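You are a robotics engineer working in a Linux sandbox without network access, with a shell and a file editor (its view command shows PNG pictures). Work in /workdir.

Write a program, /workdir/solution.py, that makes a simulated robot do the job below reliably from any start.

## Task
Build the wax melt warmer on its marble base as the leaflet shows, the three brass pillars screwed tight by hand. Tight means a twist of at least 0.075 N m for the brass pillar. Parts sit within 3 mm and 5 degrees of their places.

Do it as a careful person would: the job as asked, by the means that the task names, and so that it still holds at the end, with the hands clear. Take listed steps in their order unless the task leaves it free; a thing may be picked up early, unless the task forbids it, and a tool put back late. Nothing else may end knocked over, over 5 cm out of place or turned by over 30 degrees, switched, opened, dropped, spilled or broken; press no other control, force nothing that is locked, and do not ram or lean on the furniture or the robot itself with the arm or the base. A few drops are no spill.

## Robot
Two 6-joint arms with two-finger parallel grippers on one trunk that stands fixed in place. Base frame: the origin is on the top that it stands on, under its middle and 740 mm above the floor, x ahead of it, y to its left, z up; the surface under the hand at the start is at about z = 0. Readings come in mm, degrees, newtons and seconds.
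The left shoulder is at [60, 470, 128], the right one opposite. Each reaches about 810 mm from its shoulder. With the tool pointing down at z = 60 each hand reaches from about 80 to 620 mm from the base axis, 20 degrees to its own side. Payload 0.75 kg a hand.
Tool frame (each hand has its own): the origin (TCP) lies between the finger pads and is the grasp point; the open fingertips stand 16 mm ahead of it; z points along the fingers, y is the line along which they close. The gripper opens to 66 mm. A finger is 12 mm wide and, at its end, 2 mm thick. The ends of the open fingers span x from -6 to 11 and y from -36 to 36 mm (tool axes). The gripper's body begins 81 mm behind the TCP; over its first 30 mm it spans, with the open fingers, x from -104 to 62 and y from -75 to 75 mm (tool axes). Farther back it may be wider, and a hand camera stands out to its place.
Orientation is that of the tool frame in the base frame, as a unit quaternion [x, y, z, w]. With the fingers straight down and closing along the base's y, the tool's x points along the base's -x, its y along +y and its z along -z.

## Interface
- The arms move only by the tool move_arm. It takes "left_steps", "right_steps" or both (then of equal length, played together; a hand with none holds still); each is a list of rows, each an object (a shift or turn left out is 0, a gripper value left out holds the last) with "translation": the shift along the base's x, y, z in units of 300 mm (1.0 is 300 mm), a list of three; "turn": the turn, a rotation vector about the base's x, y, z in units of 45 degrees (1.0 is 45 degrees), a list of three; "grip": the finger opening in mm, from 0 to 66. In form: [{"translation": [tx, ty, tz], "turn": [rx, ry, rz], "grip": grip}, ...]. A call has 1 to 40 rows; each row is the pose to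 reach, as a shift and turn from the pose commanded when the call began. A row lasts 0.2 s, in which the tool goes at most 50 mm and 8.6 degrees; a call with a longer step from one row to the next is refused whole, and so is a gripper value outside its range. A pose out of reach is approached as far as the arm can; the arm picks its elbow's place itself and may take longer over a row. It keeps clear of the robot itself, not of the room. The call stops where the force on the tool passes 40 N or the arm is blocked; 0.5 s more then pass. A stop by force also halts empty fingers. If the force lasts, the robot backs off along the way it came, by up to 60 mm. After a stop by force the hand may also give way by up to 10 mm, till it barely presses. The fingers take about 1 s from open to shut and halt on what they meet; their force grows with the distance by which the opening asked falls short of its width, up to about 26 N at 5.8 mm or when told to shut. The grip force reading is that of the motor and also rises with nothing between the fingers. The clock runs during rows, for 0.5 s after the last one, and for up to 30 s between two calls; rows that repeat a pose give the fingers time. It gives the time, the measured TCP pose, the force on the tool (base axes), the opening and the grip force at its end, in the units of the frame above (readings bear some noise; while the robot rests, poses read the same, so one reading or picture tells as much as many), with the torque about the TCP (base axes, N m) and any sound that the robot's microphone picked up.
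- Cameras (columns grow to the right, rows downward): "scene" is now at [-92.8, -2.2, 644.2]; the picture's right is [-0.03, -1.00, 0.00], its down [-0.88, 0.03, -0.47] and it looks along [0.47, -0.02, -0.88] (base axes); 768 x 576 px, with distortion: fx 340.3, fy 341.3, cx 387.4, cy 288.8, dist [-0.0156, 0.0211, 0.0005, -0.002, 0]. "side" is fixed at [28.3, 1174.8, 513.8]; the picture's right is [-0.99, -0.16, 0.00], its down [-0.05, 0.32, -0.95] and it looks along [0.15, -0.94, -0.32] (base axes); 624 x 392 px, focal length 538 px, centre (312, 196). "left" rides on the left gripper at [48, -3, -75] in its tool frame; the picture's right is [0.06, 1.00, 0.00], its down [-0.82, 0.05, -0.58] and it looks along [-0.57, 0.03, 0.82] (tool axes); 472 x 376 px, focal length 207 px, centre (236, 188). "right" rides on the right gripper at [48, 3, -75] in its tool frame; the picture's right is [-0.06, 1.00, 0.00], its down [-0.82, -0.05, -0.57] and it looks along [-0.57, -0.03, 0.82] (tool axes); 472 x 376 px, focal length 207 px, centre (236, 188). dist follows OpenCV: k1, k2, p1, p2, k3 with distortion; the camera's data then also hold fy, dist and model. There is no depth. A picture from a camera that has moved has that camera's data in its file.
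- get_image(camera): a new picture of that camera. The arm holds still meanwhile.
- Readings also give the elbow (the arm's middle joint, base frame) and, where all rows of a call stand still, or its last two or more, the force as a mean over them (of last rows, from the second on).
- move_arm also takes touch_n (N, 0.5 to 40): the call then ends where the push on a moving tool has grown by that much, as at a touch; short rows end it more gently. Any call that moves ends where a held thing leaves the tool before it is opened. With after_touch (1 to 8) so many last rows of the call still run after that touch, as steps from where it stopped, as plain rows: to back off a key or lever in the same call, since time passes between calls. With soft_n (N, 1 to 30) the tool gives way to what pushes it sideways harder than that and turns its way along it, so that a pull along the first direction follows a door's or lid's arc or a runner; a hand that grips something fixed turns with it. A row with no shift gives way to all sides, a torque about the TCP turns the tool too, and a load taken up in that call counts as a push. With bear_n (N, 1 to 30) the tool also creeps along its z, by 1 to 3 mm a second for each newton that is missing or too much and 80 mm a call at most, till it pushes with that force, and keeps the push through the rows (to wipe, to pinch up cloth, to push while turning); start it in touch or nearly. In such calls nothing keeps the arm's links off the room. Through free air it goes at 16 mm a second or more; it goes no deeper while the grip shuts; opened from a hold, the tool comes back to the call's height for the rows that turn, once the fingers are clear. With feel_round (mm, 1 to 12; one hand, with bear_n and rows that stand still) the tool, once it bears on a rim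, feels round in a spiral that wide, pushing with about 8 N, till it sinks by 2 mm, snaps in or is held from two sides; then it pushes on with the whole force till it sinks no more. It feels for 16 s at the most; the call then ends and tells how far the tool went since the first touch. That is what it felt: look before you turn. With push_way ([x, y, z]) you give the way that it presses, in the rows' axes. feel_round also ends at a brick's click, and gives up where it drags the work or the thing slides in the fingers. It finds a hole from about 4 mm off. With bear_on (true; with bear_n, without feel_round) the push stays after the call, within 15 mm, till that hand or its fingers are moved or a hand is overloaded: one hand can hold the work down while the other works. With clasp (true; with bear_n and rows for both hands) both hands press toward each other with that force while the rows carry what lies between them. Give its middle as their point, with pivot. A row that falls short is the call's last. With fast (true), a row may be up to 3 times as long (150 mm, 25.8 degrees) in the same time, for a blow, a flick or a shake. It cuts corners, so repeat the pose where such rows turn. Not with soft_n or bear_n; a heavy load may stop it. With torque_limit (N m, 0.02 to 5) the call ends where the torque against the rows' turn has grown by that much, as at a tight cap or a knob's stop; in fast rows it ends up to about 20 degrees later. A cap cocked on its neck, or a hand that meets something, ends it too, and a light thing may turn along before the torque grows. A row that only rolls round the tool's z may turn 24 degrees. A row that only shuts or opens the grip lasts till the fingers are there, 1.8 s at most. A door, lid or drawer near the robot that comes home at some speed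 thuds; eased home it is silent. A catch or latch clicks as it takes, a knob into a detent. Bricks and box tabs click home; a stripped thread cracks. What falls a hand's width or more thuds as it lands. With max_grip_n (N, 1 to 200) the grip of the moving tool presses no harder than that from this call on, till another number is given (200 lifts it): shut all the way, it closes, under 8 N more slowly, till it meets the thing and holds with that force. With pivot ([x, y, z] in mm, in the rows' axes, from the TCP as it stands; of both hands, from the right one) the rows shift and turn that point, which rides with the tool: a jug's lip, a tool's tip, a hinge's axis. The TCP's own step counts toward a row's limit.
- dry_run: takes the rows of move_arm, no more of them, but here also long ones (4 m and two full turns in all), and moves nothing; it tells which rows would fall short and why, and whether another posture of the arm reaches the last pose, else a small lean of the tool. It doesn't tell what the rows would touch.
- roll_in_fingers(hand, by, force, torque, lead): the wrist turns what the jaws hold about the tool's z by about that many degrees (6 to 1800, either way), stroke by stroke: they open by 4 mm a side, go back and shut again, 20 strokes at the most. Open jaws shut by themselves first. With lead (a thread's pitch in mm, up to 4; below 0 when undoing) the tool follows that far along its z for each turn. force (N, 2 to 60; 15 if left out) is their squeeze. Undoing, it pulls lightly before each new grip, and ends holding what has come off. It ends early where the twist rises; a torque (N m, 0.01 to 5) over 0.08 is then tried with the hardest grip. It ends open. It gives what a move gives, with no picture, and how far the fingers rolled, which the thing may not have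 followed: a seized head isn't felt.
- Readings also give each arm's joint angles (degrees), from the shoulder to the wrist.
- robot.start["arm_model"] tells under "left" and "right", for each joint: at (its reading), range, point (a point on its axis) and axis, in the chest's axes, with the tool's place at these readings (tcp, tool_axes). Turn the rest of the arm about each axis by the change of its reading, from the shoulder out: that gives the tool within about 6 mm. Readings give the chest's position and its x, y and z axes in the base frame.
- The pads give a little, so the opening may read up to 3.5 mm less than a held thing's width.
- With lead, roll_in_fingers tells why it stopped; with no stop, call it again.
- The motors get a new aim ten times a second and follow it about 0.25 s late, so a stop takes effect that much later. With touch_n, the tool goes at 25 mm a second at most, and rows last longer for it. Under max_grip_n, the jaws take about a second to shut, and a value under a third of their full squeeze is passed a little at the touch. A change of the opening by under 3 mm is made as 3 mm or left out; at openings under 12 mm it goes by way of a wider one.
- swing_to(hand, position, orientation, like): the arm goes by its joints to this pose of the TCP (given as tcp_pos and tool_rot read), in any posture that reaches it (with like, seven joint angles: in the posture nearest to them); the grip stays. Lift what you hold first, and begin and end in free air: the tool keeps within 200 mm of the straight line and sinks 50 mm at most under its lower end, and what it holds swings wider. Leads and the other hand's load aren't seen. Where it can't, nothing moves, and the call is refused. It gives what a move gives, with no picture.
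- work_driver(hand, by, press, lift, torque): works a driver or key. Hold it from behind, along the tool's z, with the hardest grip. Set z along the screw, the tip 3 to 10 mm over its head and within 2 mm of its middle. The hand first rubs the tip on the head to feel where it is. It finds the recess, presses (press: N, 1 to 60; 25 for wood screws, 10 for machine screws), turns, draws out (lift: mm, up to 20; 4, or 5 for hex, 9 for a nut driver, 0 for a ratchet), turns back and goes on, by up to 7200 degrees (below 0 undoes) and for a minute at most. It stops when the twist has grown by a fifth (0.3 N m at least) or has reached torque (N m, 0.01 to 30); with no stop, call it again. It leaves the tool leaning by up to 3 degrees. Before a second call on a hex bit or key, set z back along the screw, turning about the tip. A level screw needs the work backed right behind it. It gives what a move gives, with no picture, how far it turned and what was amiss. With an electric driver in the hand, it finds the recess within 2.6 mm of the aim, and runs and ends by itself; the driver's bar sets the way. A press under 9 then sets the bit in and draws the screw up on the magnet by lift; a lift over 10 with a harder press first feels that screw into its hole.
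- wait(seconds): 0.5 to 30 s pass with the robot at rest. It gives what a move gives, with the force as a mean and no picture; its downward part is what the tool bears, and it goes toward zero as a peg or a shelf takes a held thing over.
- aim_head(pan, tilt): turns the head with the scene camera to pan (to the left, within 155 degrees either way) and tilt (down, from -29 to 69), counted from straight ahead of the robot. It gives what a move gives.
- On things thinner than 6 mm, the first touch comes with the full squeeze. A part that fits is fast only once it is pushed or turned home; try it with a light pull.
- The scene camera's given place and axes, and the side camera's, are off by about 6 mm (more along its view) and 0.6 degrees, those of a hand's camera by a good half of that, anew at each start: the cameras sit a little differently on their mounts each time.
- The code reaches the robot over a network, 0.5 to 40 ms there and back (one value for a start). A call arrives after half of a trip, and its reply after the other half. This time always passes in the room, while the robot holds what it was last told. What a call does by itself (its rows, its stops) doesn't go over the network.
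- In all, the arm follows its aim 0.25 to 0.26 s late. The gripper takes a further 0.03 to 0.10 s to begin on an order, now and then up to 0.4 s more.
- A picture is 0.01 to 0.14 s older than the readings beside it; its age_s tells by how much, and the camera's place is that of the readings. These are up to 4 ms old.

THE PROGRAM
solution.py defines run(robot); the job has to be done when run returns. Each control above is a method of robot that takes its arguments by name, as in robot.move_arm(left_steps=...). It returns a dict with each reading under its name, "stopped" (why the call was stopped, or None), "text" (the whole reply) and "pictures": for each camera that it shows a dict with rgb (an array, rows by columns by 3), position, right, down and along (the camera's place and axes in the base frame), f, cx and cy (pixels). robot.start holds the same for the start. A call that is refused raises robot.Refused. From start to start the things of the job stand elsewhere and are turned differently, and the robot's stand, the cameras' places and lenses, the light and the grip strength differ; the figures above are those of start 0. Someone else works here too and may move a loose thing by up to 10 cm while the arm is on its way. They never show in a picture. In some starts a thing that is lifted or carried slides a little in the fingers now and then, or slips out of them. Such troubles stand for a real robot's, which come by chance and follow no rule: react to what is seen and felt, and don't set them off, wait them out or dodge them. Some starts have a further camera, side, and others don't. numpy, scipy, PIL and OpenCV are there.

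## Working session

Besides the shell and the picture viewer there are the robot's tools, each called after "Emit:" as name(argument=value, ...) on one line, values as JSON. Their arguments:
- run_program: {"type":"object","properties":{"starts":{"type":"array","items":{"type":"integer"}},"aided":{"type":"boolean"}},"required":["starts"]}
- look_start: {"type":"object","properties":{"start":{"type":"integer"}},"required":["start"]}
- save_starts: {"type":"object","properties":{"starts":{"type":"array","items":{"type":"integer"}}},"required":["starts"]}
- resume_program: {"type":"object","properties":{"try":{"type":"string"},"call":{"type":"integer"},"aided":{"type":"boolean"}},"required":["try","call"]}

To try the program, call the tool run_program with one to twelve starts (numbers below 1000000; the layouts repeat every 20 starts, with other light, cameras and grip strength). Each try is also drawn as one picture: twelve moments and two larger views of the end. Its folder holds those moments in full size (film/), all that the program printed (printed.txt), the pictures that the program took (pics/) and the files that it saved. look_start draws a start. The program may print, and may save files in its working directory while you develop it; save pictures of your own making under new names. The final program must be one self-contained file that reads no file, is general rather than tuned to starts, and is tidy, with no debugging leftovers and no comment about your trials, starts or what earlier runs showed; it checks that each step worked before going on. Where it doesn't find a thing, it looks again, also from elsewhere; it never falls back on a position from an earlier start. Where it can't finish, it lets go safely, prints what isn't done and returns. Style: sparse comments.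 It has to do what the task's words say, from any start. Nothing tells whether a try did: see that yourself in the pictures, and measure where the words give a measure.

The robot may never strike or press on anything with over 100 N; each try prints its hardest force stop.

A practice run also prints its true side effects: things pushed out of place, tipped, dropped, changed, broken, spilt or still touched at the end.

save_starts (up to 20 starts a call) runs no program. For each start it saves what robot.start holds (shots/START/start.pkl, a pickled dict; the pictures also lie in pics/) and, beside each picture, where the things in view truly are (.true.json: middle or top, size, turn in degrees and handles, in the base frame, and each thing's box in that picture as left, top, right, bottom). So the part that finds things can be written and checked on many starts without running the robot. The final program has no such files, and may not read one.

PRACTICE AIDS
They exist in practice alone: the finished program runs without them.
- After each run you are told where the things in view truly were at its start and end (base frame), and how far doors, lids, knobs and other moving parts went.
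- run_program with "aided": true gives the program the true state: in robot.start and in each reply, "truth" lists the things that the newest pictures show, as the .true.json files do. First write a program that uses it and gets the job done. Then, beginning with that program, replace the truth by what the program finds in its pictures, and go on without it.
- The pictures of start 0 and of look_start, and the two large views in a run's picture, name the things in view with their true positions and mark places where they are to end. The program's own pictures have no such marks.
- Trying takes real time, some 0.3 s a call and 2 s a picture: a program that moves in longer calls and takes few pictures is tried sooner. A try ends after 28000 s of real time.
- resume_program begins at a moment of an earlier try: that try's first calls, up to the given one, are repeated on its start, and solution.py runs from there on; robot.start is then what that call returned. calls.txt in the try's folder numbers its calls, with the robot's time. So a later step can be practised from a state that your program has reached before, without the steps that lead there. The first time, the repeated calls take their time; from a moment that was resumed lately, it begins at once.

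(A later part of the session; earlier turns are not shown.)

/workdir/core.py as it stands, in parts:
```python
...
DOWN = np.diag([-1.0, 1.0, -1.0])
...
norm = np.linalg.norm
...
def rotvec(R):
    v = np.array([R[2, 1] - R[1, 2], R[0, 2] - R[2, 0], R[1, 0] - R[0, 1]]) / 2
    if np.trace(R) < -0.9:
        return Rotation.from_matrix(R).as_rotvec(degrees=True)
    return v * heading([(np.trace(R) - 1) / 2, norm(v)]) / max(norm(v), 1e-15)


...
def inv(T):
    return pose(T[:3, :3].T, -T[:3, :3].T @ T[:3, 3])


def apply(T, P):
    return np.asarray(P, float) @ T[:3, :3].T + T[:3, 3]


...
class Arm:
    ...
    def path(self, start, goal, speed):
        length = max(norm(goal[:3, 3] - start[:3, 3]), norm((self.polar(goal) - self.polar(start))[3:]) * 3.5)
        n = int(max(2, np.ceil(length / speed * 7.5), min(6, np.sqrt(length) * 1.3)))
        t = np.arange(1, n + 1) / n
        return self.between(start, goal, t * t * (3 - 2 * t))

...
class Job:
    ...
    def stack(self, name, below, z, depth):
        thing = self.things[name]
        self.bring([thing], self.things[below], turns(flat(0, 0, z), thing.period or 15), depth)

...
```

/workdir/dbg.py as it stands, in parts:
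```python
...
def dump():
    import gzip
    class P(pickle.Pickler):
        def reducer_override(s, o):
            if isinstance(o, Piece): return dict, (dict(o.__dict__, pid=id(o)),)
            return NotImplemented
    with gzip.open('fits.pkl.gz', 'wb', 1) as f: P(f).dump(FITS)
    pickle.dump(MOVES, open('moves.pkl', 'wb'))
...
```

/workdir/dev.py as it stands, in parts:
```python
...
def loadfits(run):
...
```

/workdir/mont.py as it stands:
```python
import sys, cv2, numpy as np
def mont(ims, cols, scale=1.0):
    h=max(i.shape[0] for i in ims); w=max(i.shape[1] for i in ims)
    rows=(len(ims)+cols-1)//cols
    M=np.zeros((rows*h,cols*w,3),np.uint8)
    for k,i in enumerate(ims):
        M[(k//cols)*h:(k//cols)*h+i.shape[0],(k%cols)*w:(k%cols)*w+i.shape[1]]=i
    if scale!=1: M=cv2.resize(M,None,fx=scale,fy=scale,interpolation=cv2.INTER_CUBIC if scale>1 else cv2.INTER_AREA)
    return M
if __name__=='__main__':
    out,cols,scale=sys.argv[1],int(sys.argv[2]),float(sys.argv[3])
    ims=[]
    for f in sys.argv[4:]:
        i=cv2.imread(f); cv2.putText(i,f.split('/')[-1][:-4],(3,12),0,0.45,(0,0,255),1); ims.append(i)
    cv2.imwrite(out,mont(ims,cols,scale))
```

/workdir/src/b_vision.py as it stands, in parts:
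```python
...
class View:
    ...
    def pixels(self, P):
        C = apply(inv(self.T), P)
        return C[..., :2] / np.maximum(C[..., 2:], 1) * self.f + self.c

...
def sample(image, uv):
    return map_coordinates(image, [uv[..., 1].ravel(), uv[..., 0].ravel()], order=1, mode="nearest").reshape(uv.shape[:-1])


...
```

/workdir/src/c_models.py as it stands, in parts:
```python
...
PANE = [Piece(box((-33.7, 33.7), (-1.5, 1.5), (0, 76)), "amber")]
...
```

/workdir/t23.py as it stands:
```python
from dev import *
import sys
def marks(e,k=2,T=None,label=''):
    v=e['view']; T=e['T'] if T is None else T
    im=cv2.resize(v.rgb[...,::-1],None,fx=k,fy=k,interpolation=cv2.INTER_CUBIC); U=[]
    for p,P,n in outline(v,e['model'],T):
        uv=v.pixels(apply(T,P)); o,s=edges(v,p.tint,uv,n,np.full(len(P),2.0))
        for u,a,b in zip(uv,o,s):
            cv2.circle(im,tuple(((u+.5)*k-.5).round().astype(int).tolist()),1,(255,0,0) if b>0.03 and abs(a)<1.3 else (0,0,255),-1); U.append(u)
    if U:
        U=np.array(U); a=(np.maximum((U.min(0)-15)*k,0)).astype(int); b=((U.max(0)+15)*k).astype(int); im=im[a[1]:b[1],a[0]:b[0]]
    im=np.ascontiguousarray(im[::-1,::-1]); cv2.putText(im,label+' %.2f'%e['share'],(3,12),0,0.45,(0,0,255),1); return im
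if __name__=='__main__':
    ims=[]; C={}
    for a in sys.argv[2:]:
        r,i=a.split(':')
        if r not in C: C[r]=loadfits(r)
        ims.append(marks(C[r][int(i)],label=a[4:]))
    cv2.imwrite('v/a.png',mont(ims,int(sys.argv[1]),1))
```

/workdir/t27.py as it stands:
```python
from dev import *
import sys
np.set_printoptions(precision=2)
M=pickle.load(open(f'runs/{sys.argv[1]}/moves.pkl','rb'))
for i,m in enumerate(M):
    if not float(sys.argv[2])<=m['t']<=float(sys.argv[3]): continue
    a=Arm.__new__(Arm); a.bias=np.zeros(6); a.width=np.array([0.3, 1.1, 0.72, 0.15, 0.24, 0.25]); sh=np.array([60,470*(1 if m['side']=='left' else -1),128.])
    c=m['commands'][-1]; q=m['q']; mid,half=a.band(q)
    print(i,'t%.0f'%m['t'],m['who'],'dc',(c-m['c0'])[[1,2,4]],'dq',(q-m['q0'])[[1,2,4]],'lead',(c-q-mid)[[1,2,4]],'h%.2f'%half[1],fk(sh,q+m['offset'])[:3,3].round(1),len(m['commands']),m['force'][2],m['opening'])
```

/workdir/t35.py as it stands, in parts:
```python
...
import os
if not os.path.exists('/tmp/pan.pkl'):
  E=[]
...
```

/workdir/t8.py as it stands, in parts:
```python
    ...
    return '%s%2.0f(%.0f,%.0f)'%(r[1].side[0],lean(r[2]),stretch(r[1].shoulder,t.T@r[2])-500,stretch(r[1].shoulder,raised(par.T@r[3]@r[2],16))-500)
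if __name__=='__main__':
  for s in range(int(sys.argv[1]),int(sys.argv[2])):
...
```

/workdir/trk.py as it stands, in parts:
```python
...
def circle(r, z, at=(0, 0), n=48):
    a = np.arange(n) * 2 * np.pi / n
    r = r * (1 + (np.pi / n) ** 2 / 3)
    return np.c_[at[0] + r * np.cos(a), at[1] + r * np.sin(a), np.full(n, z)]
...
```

```bash
cd /workdir && sed -n '/CK 6/,/TROUBLE t603/p' runs/027_start36/log.txt | cut -c1-150 | head -70; grep -n "pick\|place\|seated" runs/027_start36/log.txt | sed -n '11,40p' | cut -c1-140
```

```text
CK 6 281
      fit85 track sight pane stand 0.90 314 [-0.2 -1.2 -0.1 -0.1 -0.1  0.4]
 pick t514 c289 f86 l amber pane tilt 8 open 1.9 [ 1.1  0.   0.2 -0.1  0.1 -0.4]
      fit86 in_hand refit amber pane 0.92 110 [ 1.6 -0.2  1.3  0.2  0.4  0. ]
      fit87 in_hand refit amber pane 0.94 111 [ 0.9 -0.1 -1.   0.2  0.5  0. ]
      fit88 track sight marble base 0.89 503 [ 0.  -0.2  0.4  0.2 -0.3  0. ]
      fit89 in_hand refit amber pane 0.93 111 [-0.2 -0.3 -1.6  0.1 -0.6  0.2]
      fit90 in_hand refit amber pane 0.96 114 [ 1.4 -0.3 -3.2  0.2  1.3  0.1]
      fit91 track sight marble base 0.90 497 [ 0.3 -0.2  0.2  0.3 -0.3  0.1]
   down (0, 0) -3 [-2.6 -5.9 14.3 -2.   0.9  0.5] [-0.2, 5.0, 24.1]
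      fit92 in_hand refit amber pane 0.91 109 [-0.3 -0.5 -2.3  0.2 -0.6  0.1]
      fit93 in_hand refit amber pane 0.94 108 [-1.3 -0.4 -0.7  0.5 -0.4  0.1]
      fit94 track sight marble base 0.90 501 [-0.3  0.  -0.1  0.3 -0.2  0. ]
   down (0, 0) -3 [ 1.8 -3.1 13.8 -1.3  0.4  0.6] [-0.6, 7.3, 18.7]
      fit95 in_hand refit amber pane 0.84 101 [ 0.8 -0.3  1.9  0.3  0.2 -0.2]
      fit96 in_hand refit amber pane 0.81 96 [ 0.1 -0.2 -1.9  0.3  0.1 -0.1]
      fit97 track sight marble base 0.87 481 [ 0.1 -0.1 -0.3  0.3 -0.2 -0. ]
   down (0, 0) -3 [ 2.5 -3.8  9.4 -1.1  0.3  0.3] [1.2, 5.9, 19.0]
   down (0, 0) -7 [ 3.8 -4.9  8.3 -1.3  0.3  0.6] [0.2, 7.5, 21.3]
      fit98 in_hand refit amber pane 0.69 85 [-1.1 -0.2 -1.6 -0.  -1.4 -0.2]
      fit99 in_hand refit amber pane 0.75 88 [ 1.1 -0.  -0.3  0.2  0.6 -0.4]
      fit100 track sight marble base 0.87 479 [ 0.1 -0.2 -0.3  0.3 -0.3  0.2]
   down (0, 1.5) -3 [ 0.  -1.8 10.7 -1.2  0.6  0.5] [-0.7, 6.3, 18.7]
   down (0, 1.5) -7 [ 0.5 -3.3 10.  -1.6  0.6  0.4] [-1.1, 4.4, 24.5]
      fit101 in_hand refit amber pane 0.84 103 [-0.1  0.  -0.   0.1 -0.4 -0.3]
      fit102 in_hand refit amber pane 0.85 99 [-0.8  0.1 -0.2  0.3 -1.4 -0.2]
      fit103 track sight marble base 0.89 507 [-0.5 -0.2 -0.1  0.2 -0.3 -0.1]
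   down (0, -1.5) -3 [-1.8 -4.8 10.1 -1.4  0.9  0.7] [-1.0, 3.8, 21.7]
   down (0, -1.5) -7 [-1.9 -5.2 10.2 -1.6  0.9  0.5] [-4.6, 6.9, 21.8]
      fit104 in_hand refit amber pane 0.85 104 [-1.3 -0.3 -1.1  0.1 -1.8 -0. ]
      fit105 in_hand refit amber pane 0.90 104 [-1.  -0.1  0.   0.2 -1.4  0.1]
      fit106 track sight marble base 0.87 481 [ 0.2 -0.2 -0.1  0.2 -0.4 -0. ]
   down (1.5, 0) -3 [-13.2  -4.4  15.8  -2.1   2.2  -0.5] [-2.9, -4.3, 38.6]
      fit107 in_hand refit amber pane 0.85 101 [-1.   0.9  1.8 -0.4 -0.4  0.4]
      fit108 in_hand refit amber pane 0.82 98 [-1.5  1.  -1.3 -0.4 -1.   0.4]
      fit109 track sight marble base 0.88 500 [-0.2  0.3 -0.1  0.3 -0.3 -0. ]
   down (-1.5, 0) -3 [ 2.2 -3.3  9.8 -1.3  0.1  0.3] [-0.1, 6.7, 20.4]
   down (-1.5, 0) -7 [ 5.3 -3.7  6.1 -1.3 -0.2  0.5] [-3.2, 11.0, 19.3]
  TROUBLE t603 c336 f110 the amber pane does not go in 2.3 [350.6 118.1  85. ]
45: pick t193 c84 f32 l brass pillar tilt 8 open 12.9 [-0.4 -0.2 -1.2  0.2 -0.6  0.1]
63: place t207 c92 f41 brass pillar
76:      fit47 seated sight marble base 0.88 382 [ 1.  -1.1 -0.7  0.3 -0.3 -0.1]
77:      fit48 seated sight brass pillar 0.88 36 [ 0.3  0.  -0.3 -0.   0.   0. ]
78: seated True brass pillar 0.88 [ 0.3  0.  -0.3 -0.   0.   0. ]
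82: pick t299 c151 f50 l brass pillar tilt 15 open 12.9 [ 1.9  0.1  2.5 -0.1  0.3  0. ]
100: place t314 c161 f59 brass pillar
113:      fit65 seated sight marble base 0.85 414 [ 0.  -1.3 -0.8 -0.  -0.3  0.1]
114:      fit66 seated sight brass pillar 1.00 40 [-0.6  0.3 -0.5  0.4  0.3  0. ]
115: seated True brass pillar 1.00 [-0.6  0.3 -0.5  0.4  0.3  0. ]
119: pick t401 c218 f68 l brass pillar tilt 15 open 12.9 [ 1.9  0.2  1.6 -0.1  0.2  0.1]
137: place t418 c229 f77 brass pillar
150:      fit83 seated sight marble base 0.89 274 [ 0.7 -0.9 -0.6  0.2 -0.4 -0.3]
151:      fit84 seated sight brass pillar 0.77 24 [ 0.4  0.1 -0.1  0.3  0.1  0. ]
152: seated True brass pillar 0.77 [ 0.4  0.1 -0.1  0.3  0.1  0. ]
156: pick t514 c289 f86 l amber pane tilt 8 open 1.9 [ 1.1  0.   0.2 -0.1  0.1 -0.4]
733: place t1307 c713 f341 amber pane
734:      fit341 seated sight marble base 0.91 511 [ 0.5 -0.8 -0.5 -0.  -0.4 -0. ]
735:      fit342 seated sight amber pane 1.00 94 [-0.7  0.4  0.4  0.4 -1.1 -0.1]
736: seated True amber pane 1.00 [-0.7  0.4  0.4  0.4 -1.1 -0.1]
762: pick t1321 c723 f344 l amber pane tilt 8 open 1.9 [ 0.1  0.3  0.1 -0.3 -0.3 -0. ]
770: place t1337 c730 f350 amber pane
771:      fit350 seated sight marble base 0.88 494 [-0.3 -0.8 -0.1  0.1 -0.2  0. ]
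772:      fit351 seated sight amber pane 1.00 64 [ 0.5 -0.5 -0.6  0.4 -0.4 -0.2]
773: seated True amber pane 1.00 [ 0.5 -0.5 -0.6  0.4 -0.4 -0.2]
776: pick t1353 c739 f353 l amber pane tilt 8 open 1.9 [ 0.2  0.1 -0.3 -0.2  0.2 -0.2]
784: place t1374 c748 f359 amber pane
785:      fit359 seated sight marble base 0.87 448 [ 0.3 -0.4 -0.7 -0.  -0.3  0. ]
786:      fit360 seated sight amber pane 1.00 64 [ 0.1 -0.3 -0.5  2.   0.2  0.2]
787: seated True amber pane 1.00 [ 0.1 -0.3 -0.5  2.   0.2  0.2]
```

```bash
cd /workdir && python t23.py 4 027_start36:85 027_start36:86 027_start36:88 027_start36:89 027_start36:91 027_start36:105 027_start36:344 027_start36:347 027_start36:349; sed -n '/pick t1321/,/place t1337/p' runs/027_start36/log.txt | cut -c1-140; grep "down" runs/027_start36/log.txt | sed -n '30,130p' | awk 'NR%4==0' | cut -c1-110
```

```text
 pick t1321 c723 f344 l amber pane tilt 8 open 1.9 [ 0.1  0.3  0.1 -0.3 -0.3 -0. ]
      fit344 in_hand refit amber pane 0.94 112 [ 0.9 -0.5 -0.5  0.4 -0.1 -0.1]
      fit345 in_hand refit amber pane 0.94 112 [ 0.  -0.5 -4.2  0.4 -0.2 -0.1]
      fit346 track sight marble base 0.89 496 [ 0.2  0.9  0.2  0.1 -0.3  0. ]
      fit347 in_hand refit amber pane 0.93 111 [ 0.9 -0.6 -0.8  0.4  0.2 -0. ]
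      fit348 in_hand refit amber pane 0.92 110 [-0.3 -0.5 -4.2  0.4 -0.  -0. ]
      fit349 track sight marble base 0.89 478 [ 0.1  0.2  0.1  0.4 -0.3  0.1]
   down (0, 0) -3 [ 0.8  0.   0.7  0.1  0.1 -0. ] [0.5, 2.0, 11.9]
 place t1337 c730 f350 amber pane
   down (1.5, 0) -3 [-1.2  3.8 13.9  1.4 -0.4  0.3] [-1.6, 5.2, 24.5]
   down (0, 0) -3 [-1.9 -0.3 13.1 -0.3  1.4  0.1] [-2.4, 2.3, 20.9]
   down (-1.5, 0) -3 [-3.7 -0.7 13.6 -0.1  1.5  0.1] [-6.2, 6.4, 16.5]
   down (0, 1.5) -3 [-1.7  0.1 13.  -0.2  1.3  0.1] [-2.8, 5.5, 19.1]
   down (0, 0) -3 [-2.7 -0.3 12.5 -0.1  1.4  0.1] [-4.3, 3.5, 21.0]
   down (0, -1.5) -3 [-1.5 -1.3 13.  -0.1  1.3  0.1] [-6.0, 5.2, 19.4]
   down (0, 0) -3 [-2.  -0.5 11.7 -0.1  1.5 -0. ] [-6.5, 5.4, 18.2]
   down (1.5, 0) -3 [ 0.4 -0.4 11.3  0.   1.2  0. ] [-4.7, 5.1, 21.7]
   down (0, 0) -3 [-0.7 -0.6 12.3 -0.4  1.2  0. ] [-5.1, 5.9, 18.9]
   down (-1.5, 0) -3 [-3.  -0.6 12.3 -0.1  1.2  0.3] [-6.0, 6.8, 18.1]
   down (0, 1.5) -3 [-0.7 -0.1 12.3 -0.4  1.3  0.2] [-5.1, 6.7, 20.2]
   down (0, 0) -3 [-2.3 -0.5 12.3 -0.2  1.2  0.2] [-6.7, 6.4, 20.0]
   down (0, -1.5) -3 [-1.8 -1.1 12.2 -0.2  1.2  0.1] [-8.7, 6.6, 19.4]
   down (0, 0) -3 [-3.6 -0.6 12.3 -0.1  1.6  0.2] [-4.3, 3.7, 17.2]
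   down (0, 0) -3 [0.4 0.4 0.8 0.3 0.  0. ] [-3.1, 1.5, 7.1]
   down (0, 0) -3 [ 2.3  0.9  3.   0.4 -0.9 -0. ] [1.7, 2.6, 2.3]
```

View /workdir/v/a.png

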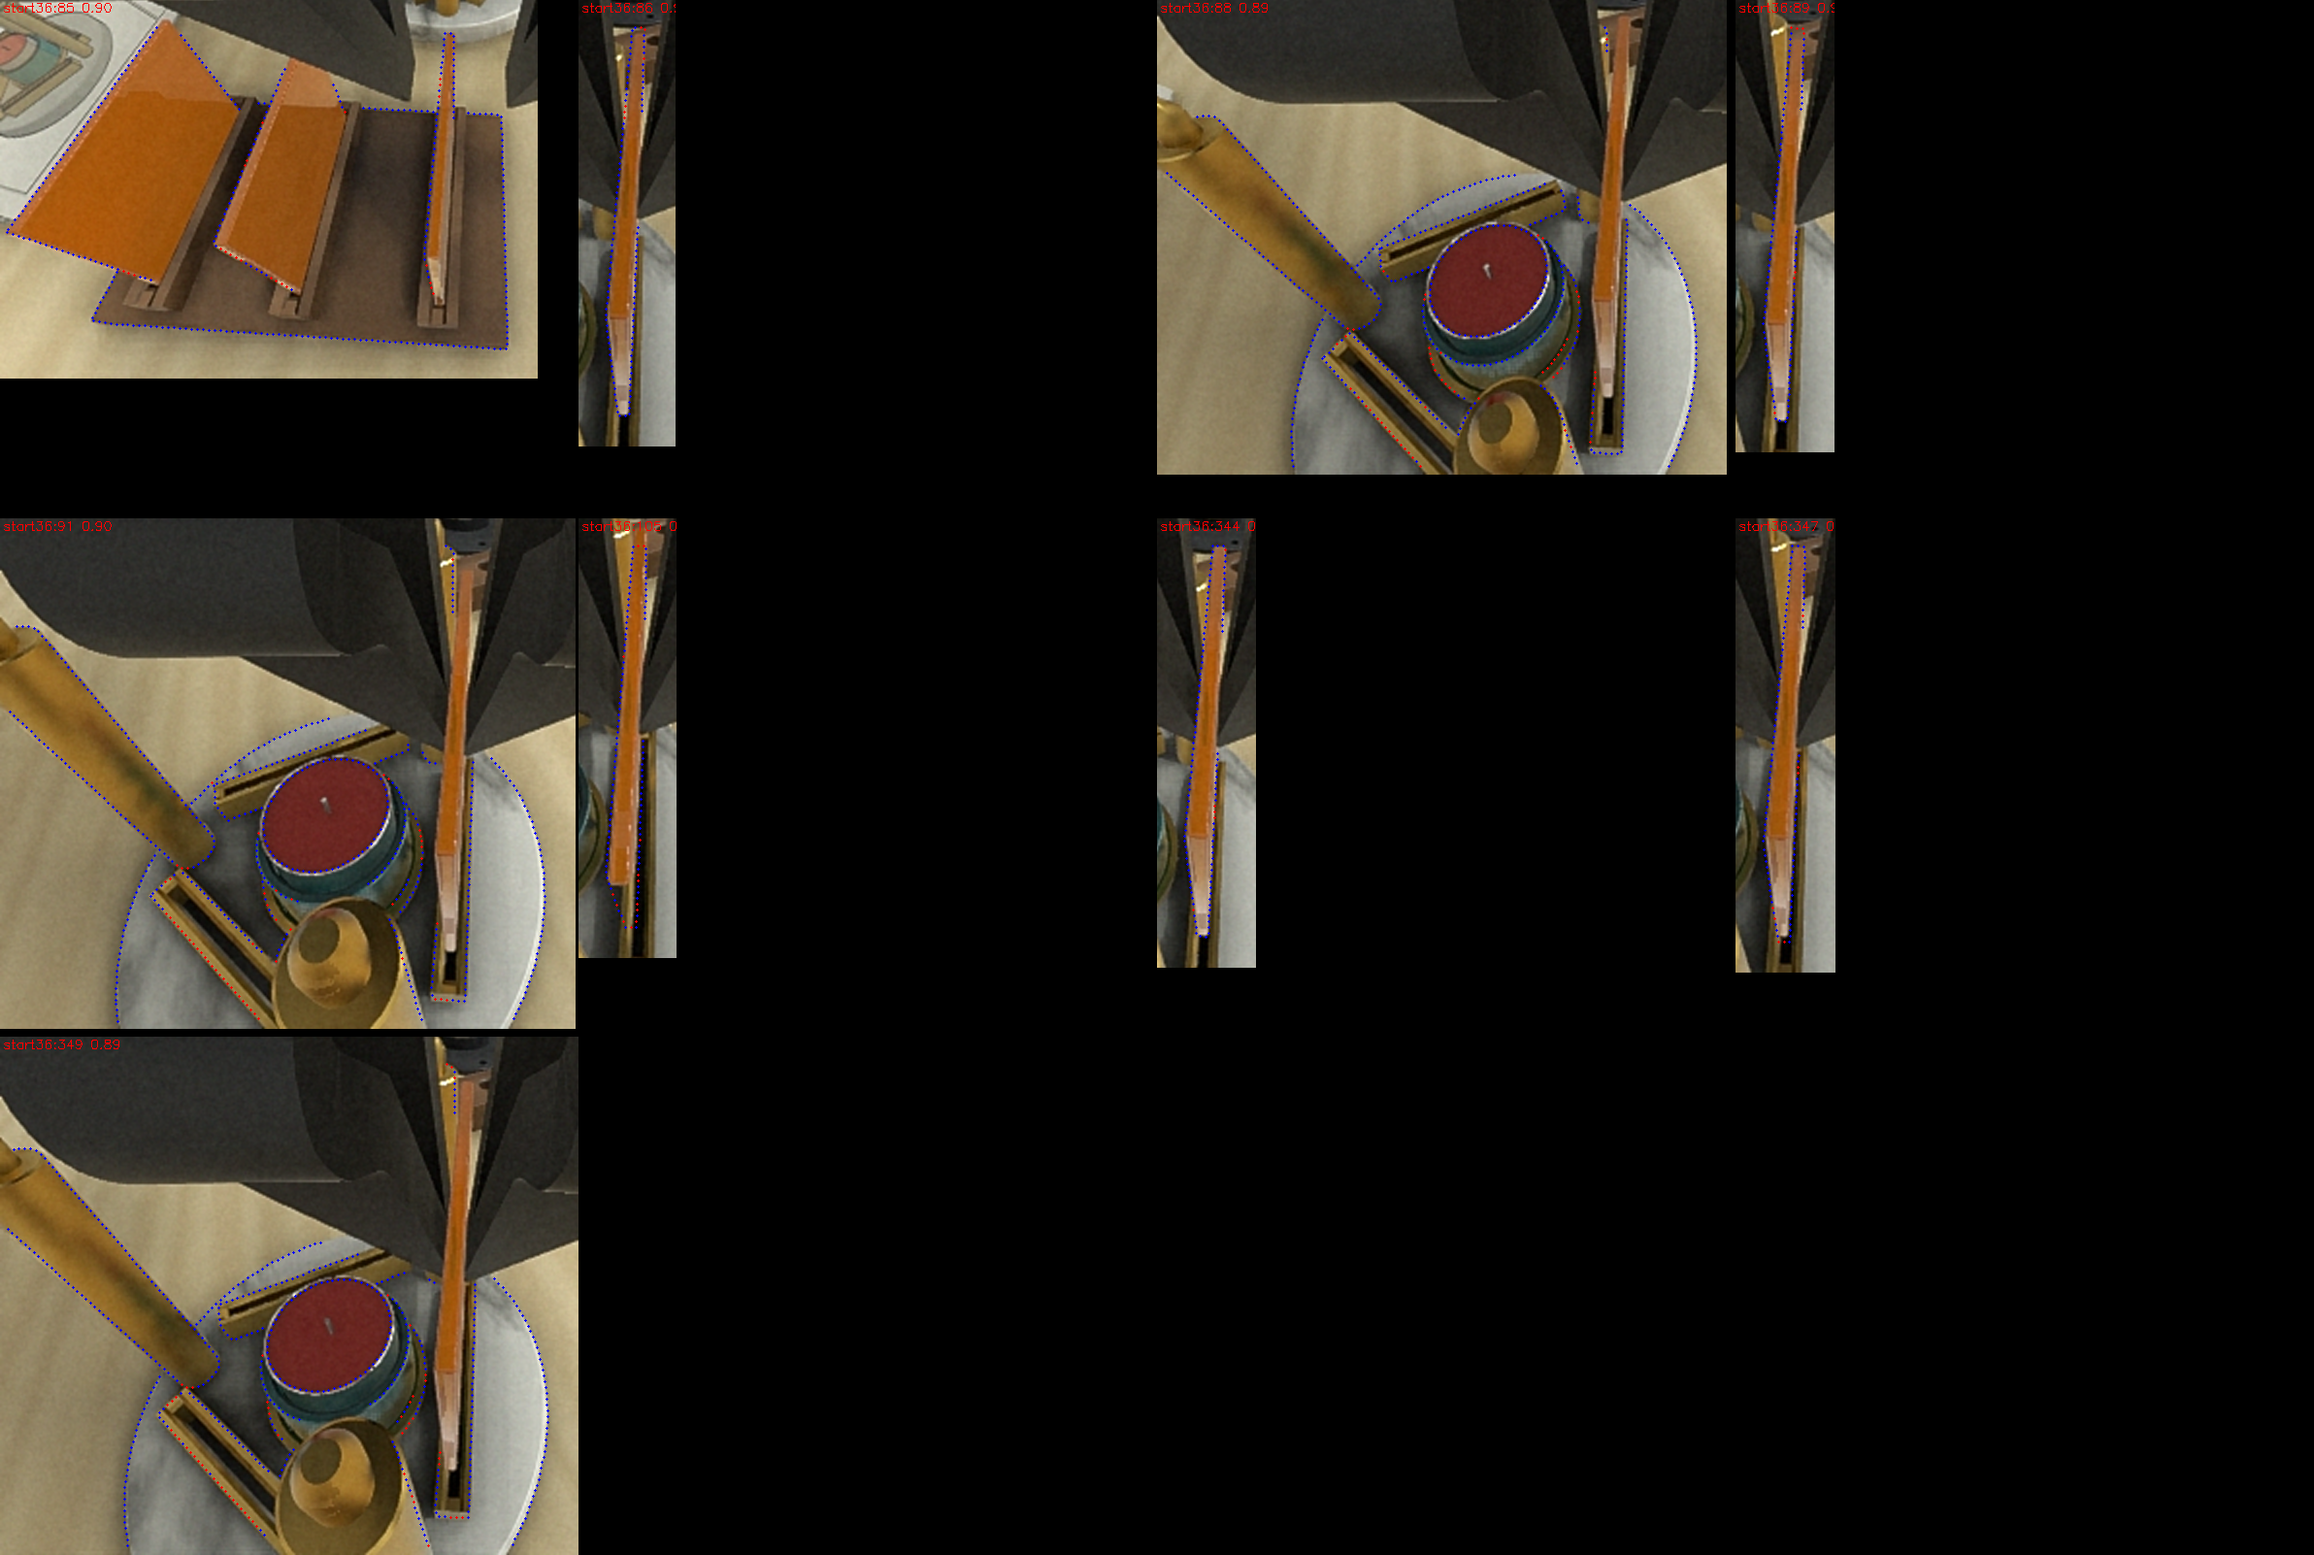

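```bash
cd /workdir && cat > t43.py <<'EOF'
from dev import *
import sys
F=loadfits(sys.argv[1]); ims=[]
for i in map(int,sys.argv[2:]):
    e=F[i]; v=e['view']; k=3
    u=v.pixels(apply(e['frame'],[0,0,0])); x=int(u[0])
    im=cv2.resize(v.rgb[...,::-1],None,fx=k,fy=k,interpolation=cv2.INTER_CUBIC)
    for c in v.pixels(apply(e['T'],PANE[0].P)): cv2.circle(im,tuple(((c+.5)*k).astype(int).tolist()),2,(255,0,0),-1)
    im=np.ascontiguousarray(im[:,(x-28)*k:(x+28)*k][::-1,::-1]); cv2.putText(im,str(i),(3,14),0,0.5,(0,0,255),1); ims.append(im)
    L=inv(e['frame'])@e['T']; print(i,apply(L,[0,0,54]),rotvec(L[:3,:3]@DOWN) )
cv2.imwrite('v/a.png',mont(ims,len(ims),1))
EOF
python t43.py 027_start36 86 89 92 95 98 101 104 107 110 134; python t27.py 027_start36 514 536 | cut -c1-220
```

```text
86 [4.43 0.01 2.21] [ 13.3   -0.2  179.15]
89 [ 4.74 -0.22  0.56] [ 12.39  -0.31 179.45]
92 [ 4.93 -0.49 -1.82] [ -11.53    0.64 -179.63]
95 [ 5.51 -0.45  0.14] [ 11.88  -1.14 179.46]
98 [ 5.73 -0.6  -1.66] [  9.73  -1.13 179.42]
101 [ 6.05 -0.41 -1.7 ] [  9.07  -1.38 179.16]
104 [ 6.43 -0.58 -2.94] [  6.19  -1.56 179.29]
107 [ 5.85 -0.04 -1.21] [  5.52  -0.93 179.71]
110 [ 5.94 -0.19 -0.57] [  4.46  -0.31 179.49]
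134 [ 9.22 -0.56 -5.42] [  7.84  -0.86 178.33]
190 t514 move dc [-1.86 -2.33  4.26] dq [-1.71 -2.18  4.02] lead [-1.16 -0.65  0.06] h0.94 [374.3 263.5  94.1] 6 -4.4 1.9
191 t520 move dc [ 14.21 -21.06   9.21] dq [ 12.2  -21.47   9.42] lead [ 1.1  -0.24 -0.15] h1.06 [347.8 118.9 116.5] 23 2.5 1.9
192 t522 move dc [ 0.35  1.74 -2.27] dq [ 0.72  1.17 -1.83] lead [ 0.73  0.34 -0.58] h1.06 [349.  119.  105.5] 4 1.7 1.9
193 t525 move dc [ 0.55  0.37 -0.95] dq [ 0.49  0.49 -1.1 ] lead [ 0.79  0.22 -0.43] h1.06 [348.4 117.5  98.8] 3 2.3 1.9
194 t528 move dc [ 2.23  0.09 -1.37] dq [ 0.46 -0.55 -1.19] lead [ 2.57  0.86 -0.61] h1.07 [350.4 113.2  95.5] 15 24.1 2.7
195 t530 move dc [-4.72 -0.59  2.4 ] dq [-0.91  0.46  1.37] lead [-1.25 -0.19  0.42] h1.06 [348.2 117.4 102.7] 5 -1.4 1.9
196 t532 move dc [ 2.62  0.56 -1.19] dq [ 0.46  0.29 -0.51] lead [ 0.91  0.08 -0.25] h1.06 [347.6 117.1  97.3] 3 4.1 1.9
```

View /workdir/v/a.png

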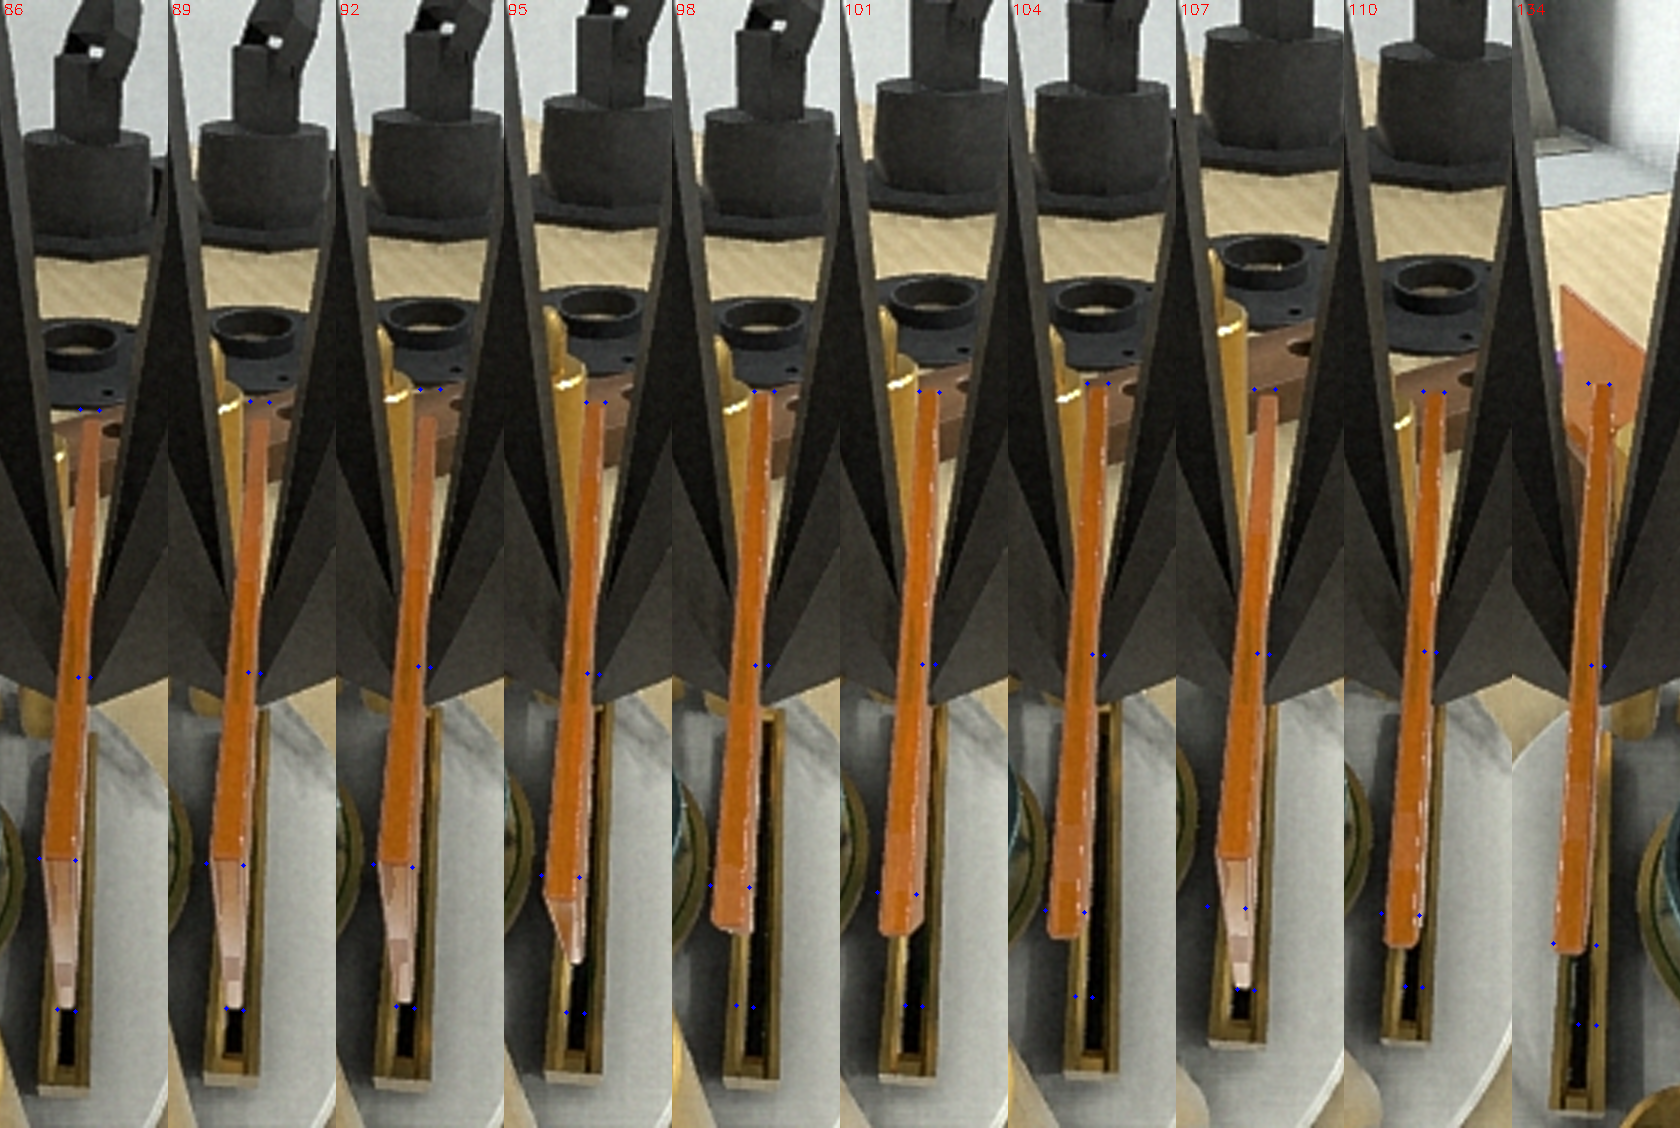

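```bash
cd /workdir && cat > t44.py <<'EOF'
from dev import *
import os
E=[]
for d in sorted(glob.glob('runs/02[57]_start*')):
    run=os.path.basename(d); F=loadfits(run); last=None; L0=None; n=0
    for i,e in enumerate(F):
        if e['who']=='sight' and e['by']=='track' and e['sigma'][0]==5: fresh=True
        if e['who']=='in_hand' and e['name']=='amber pane' and e['rgb'] is not last:
            last=e['rgb']
            if fresh: L0=inv(e['frame'])@e['T0']; n=0; fresh=False
            n+=1
            if n<12 or n%6==0:
                v=e['view']; v.solids=[(p,T) for p,T in v.solids]; E.append((run[2]+run[-2:]+':%d'%i,v,e['frame'],L0,n,e['T']))
pickle.dump(E,open('/tmp/pan.pkl','wb')); print(len(E))
EOF
python t44.py; cat > t45.py <<'EOF'
from dev import *
import sys
E=pickle.load(open('/tmp/pan.pkl','rb'))
def corners(L):
    s=np.sign(L[0,0]); return np.array([[-33.7*s,0,76],[33.7*s,0,76],[33.7*s,0,0]])
def strip(lab,v,fr,T,k=2,extra=None):
    u=v.pixels(apply(T,corners(inv(fr)@T)))
    d=(u[1]-u[0]); d/=norm(d); n=np.array([-d[1],d[0]]); o=v.pixels(apply(fr,[2,0,-14]))
    o=u[0]+d*((o-u[0])@d)
    t=np.arange(-100,190,1/k); s=np.arange(-12,12,1/k)
    G=o+t[:,None,None]*d+s[None,:,None]*n
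    im=np.stack([sample(v.rgb[...,c].astype(np.float32),G) for c in (2,1,0)],-1).astype(np.uint8).copy()
    for w in u:
        y=int(((w-o)@d+100)*k); cv2.line(im,(0,y),(9,y),(255,0,0),1); cv2.line(im,(24*k-10,y),(24*k,y),(255,0,0),1)
    cv2.putText(im,lab[:3],(1,10),0,0.35,(0,0,255),1); cv2.putText(im,lab[4:],(1,21),0,0.35,(0,0,255),1)
    return im
if __name__=='__main__':
    S=[e for e in E if e[4]==2][:42]
    cv2.imwrite('v/a.png',mont([strip(lab,v,fr,fr@L0) for lab,v,fr,L0,n,T in S],42,1))
EOF
python t45.py
```

```text
120
```

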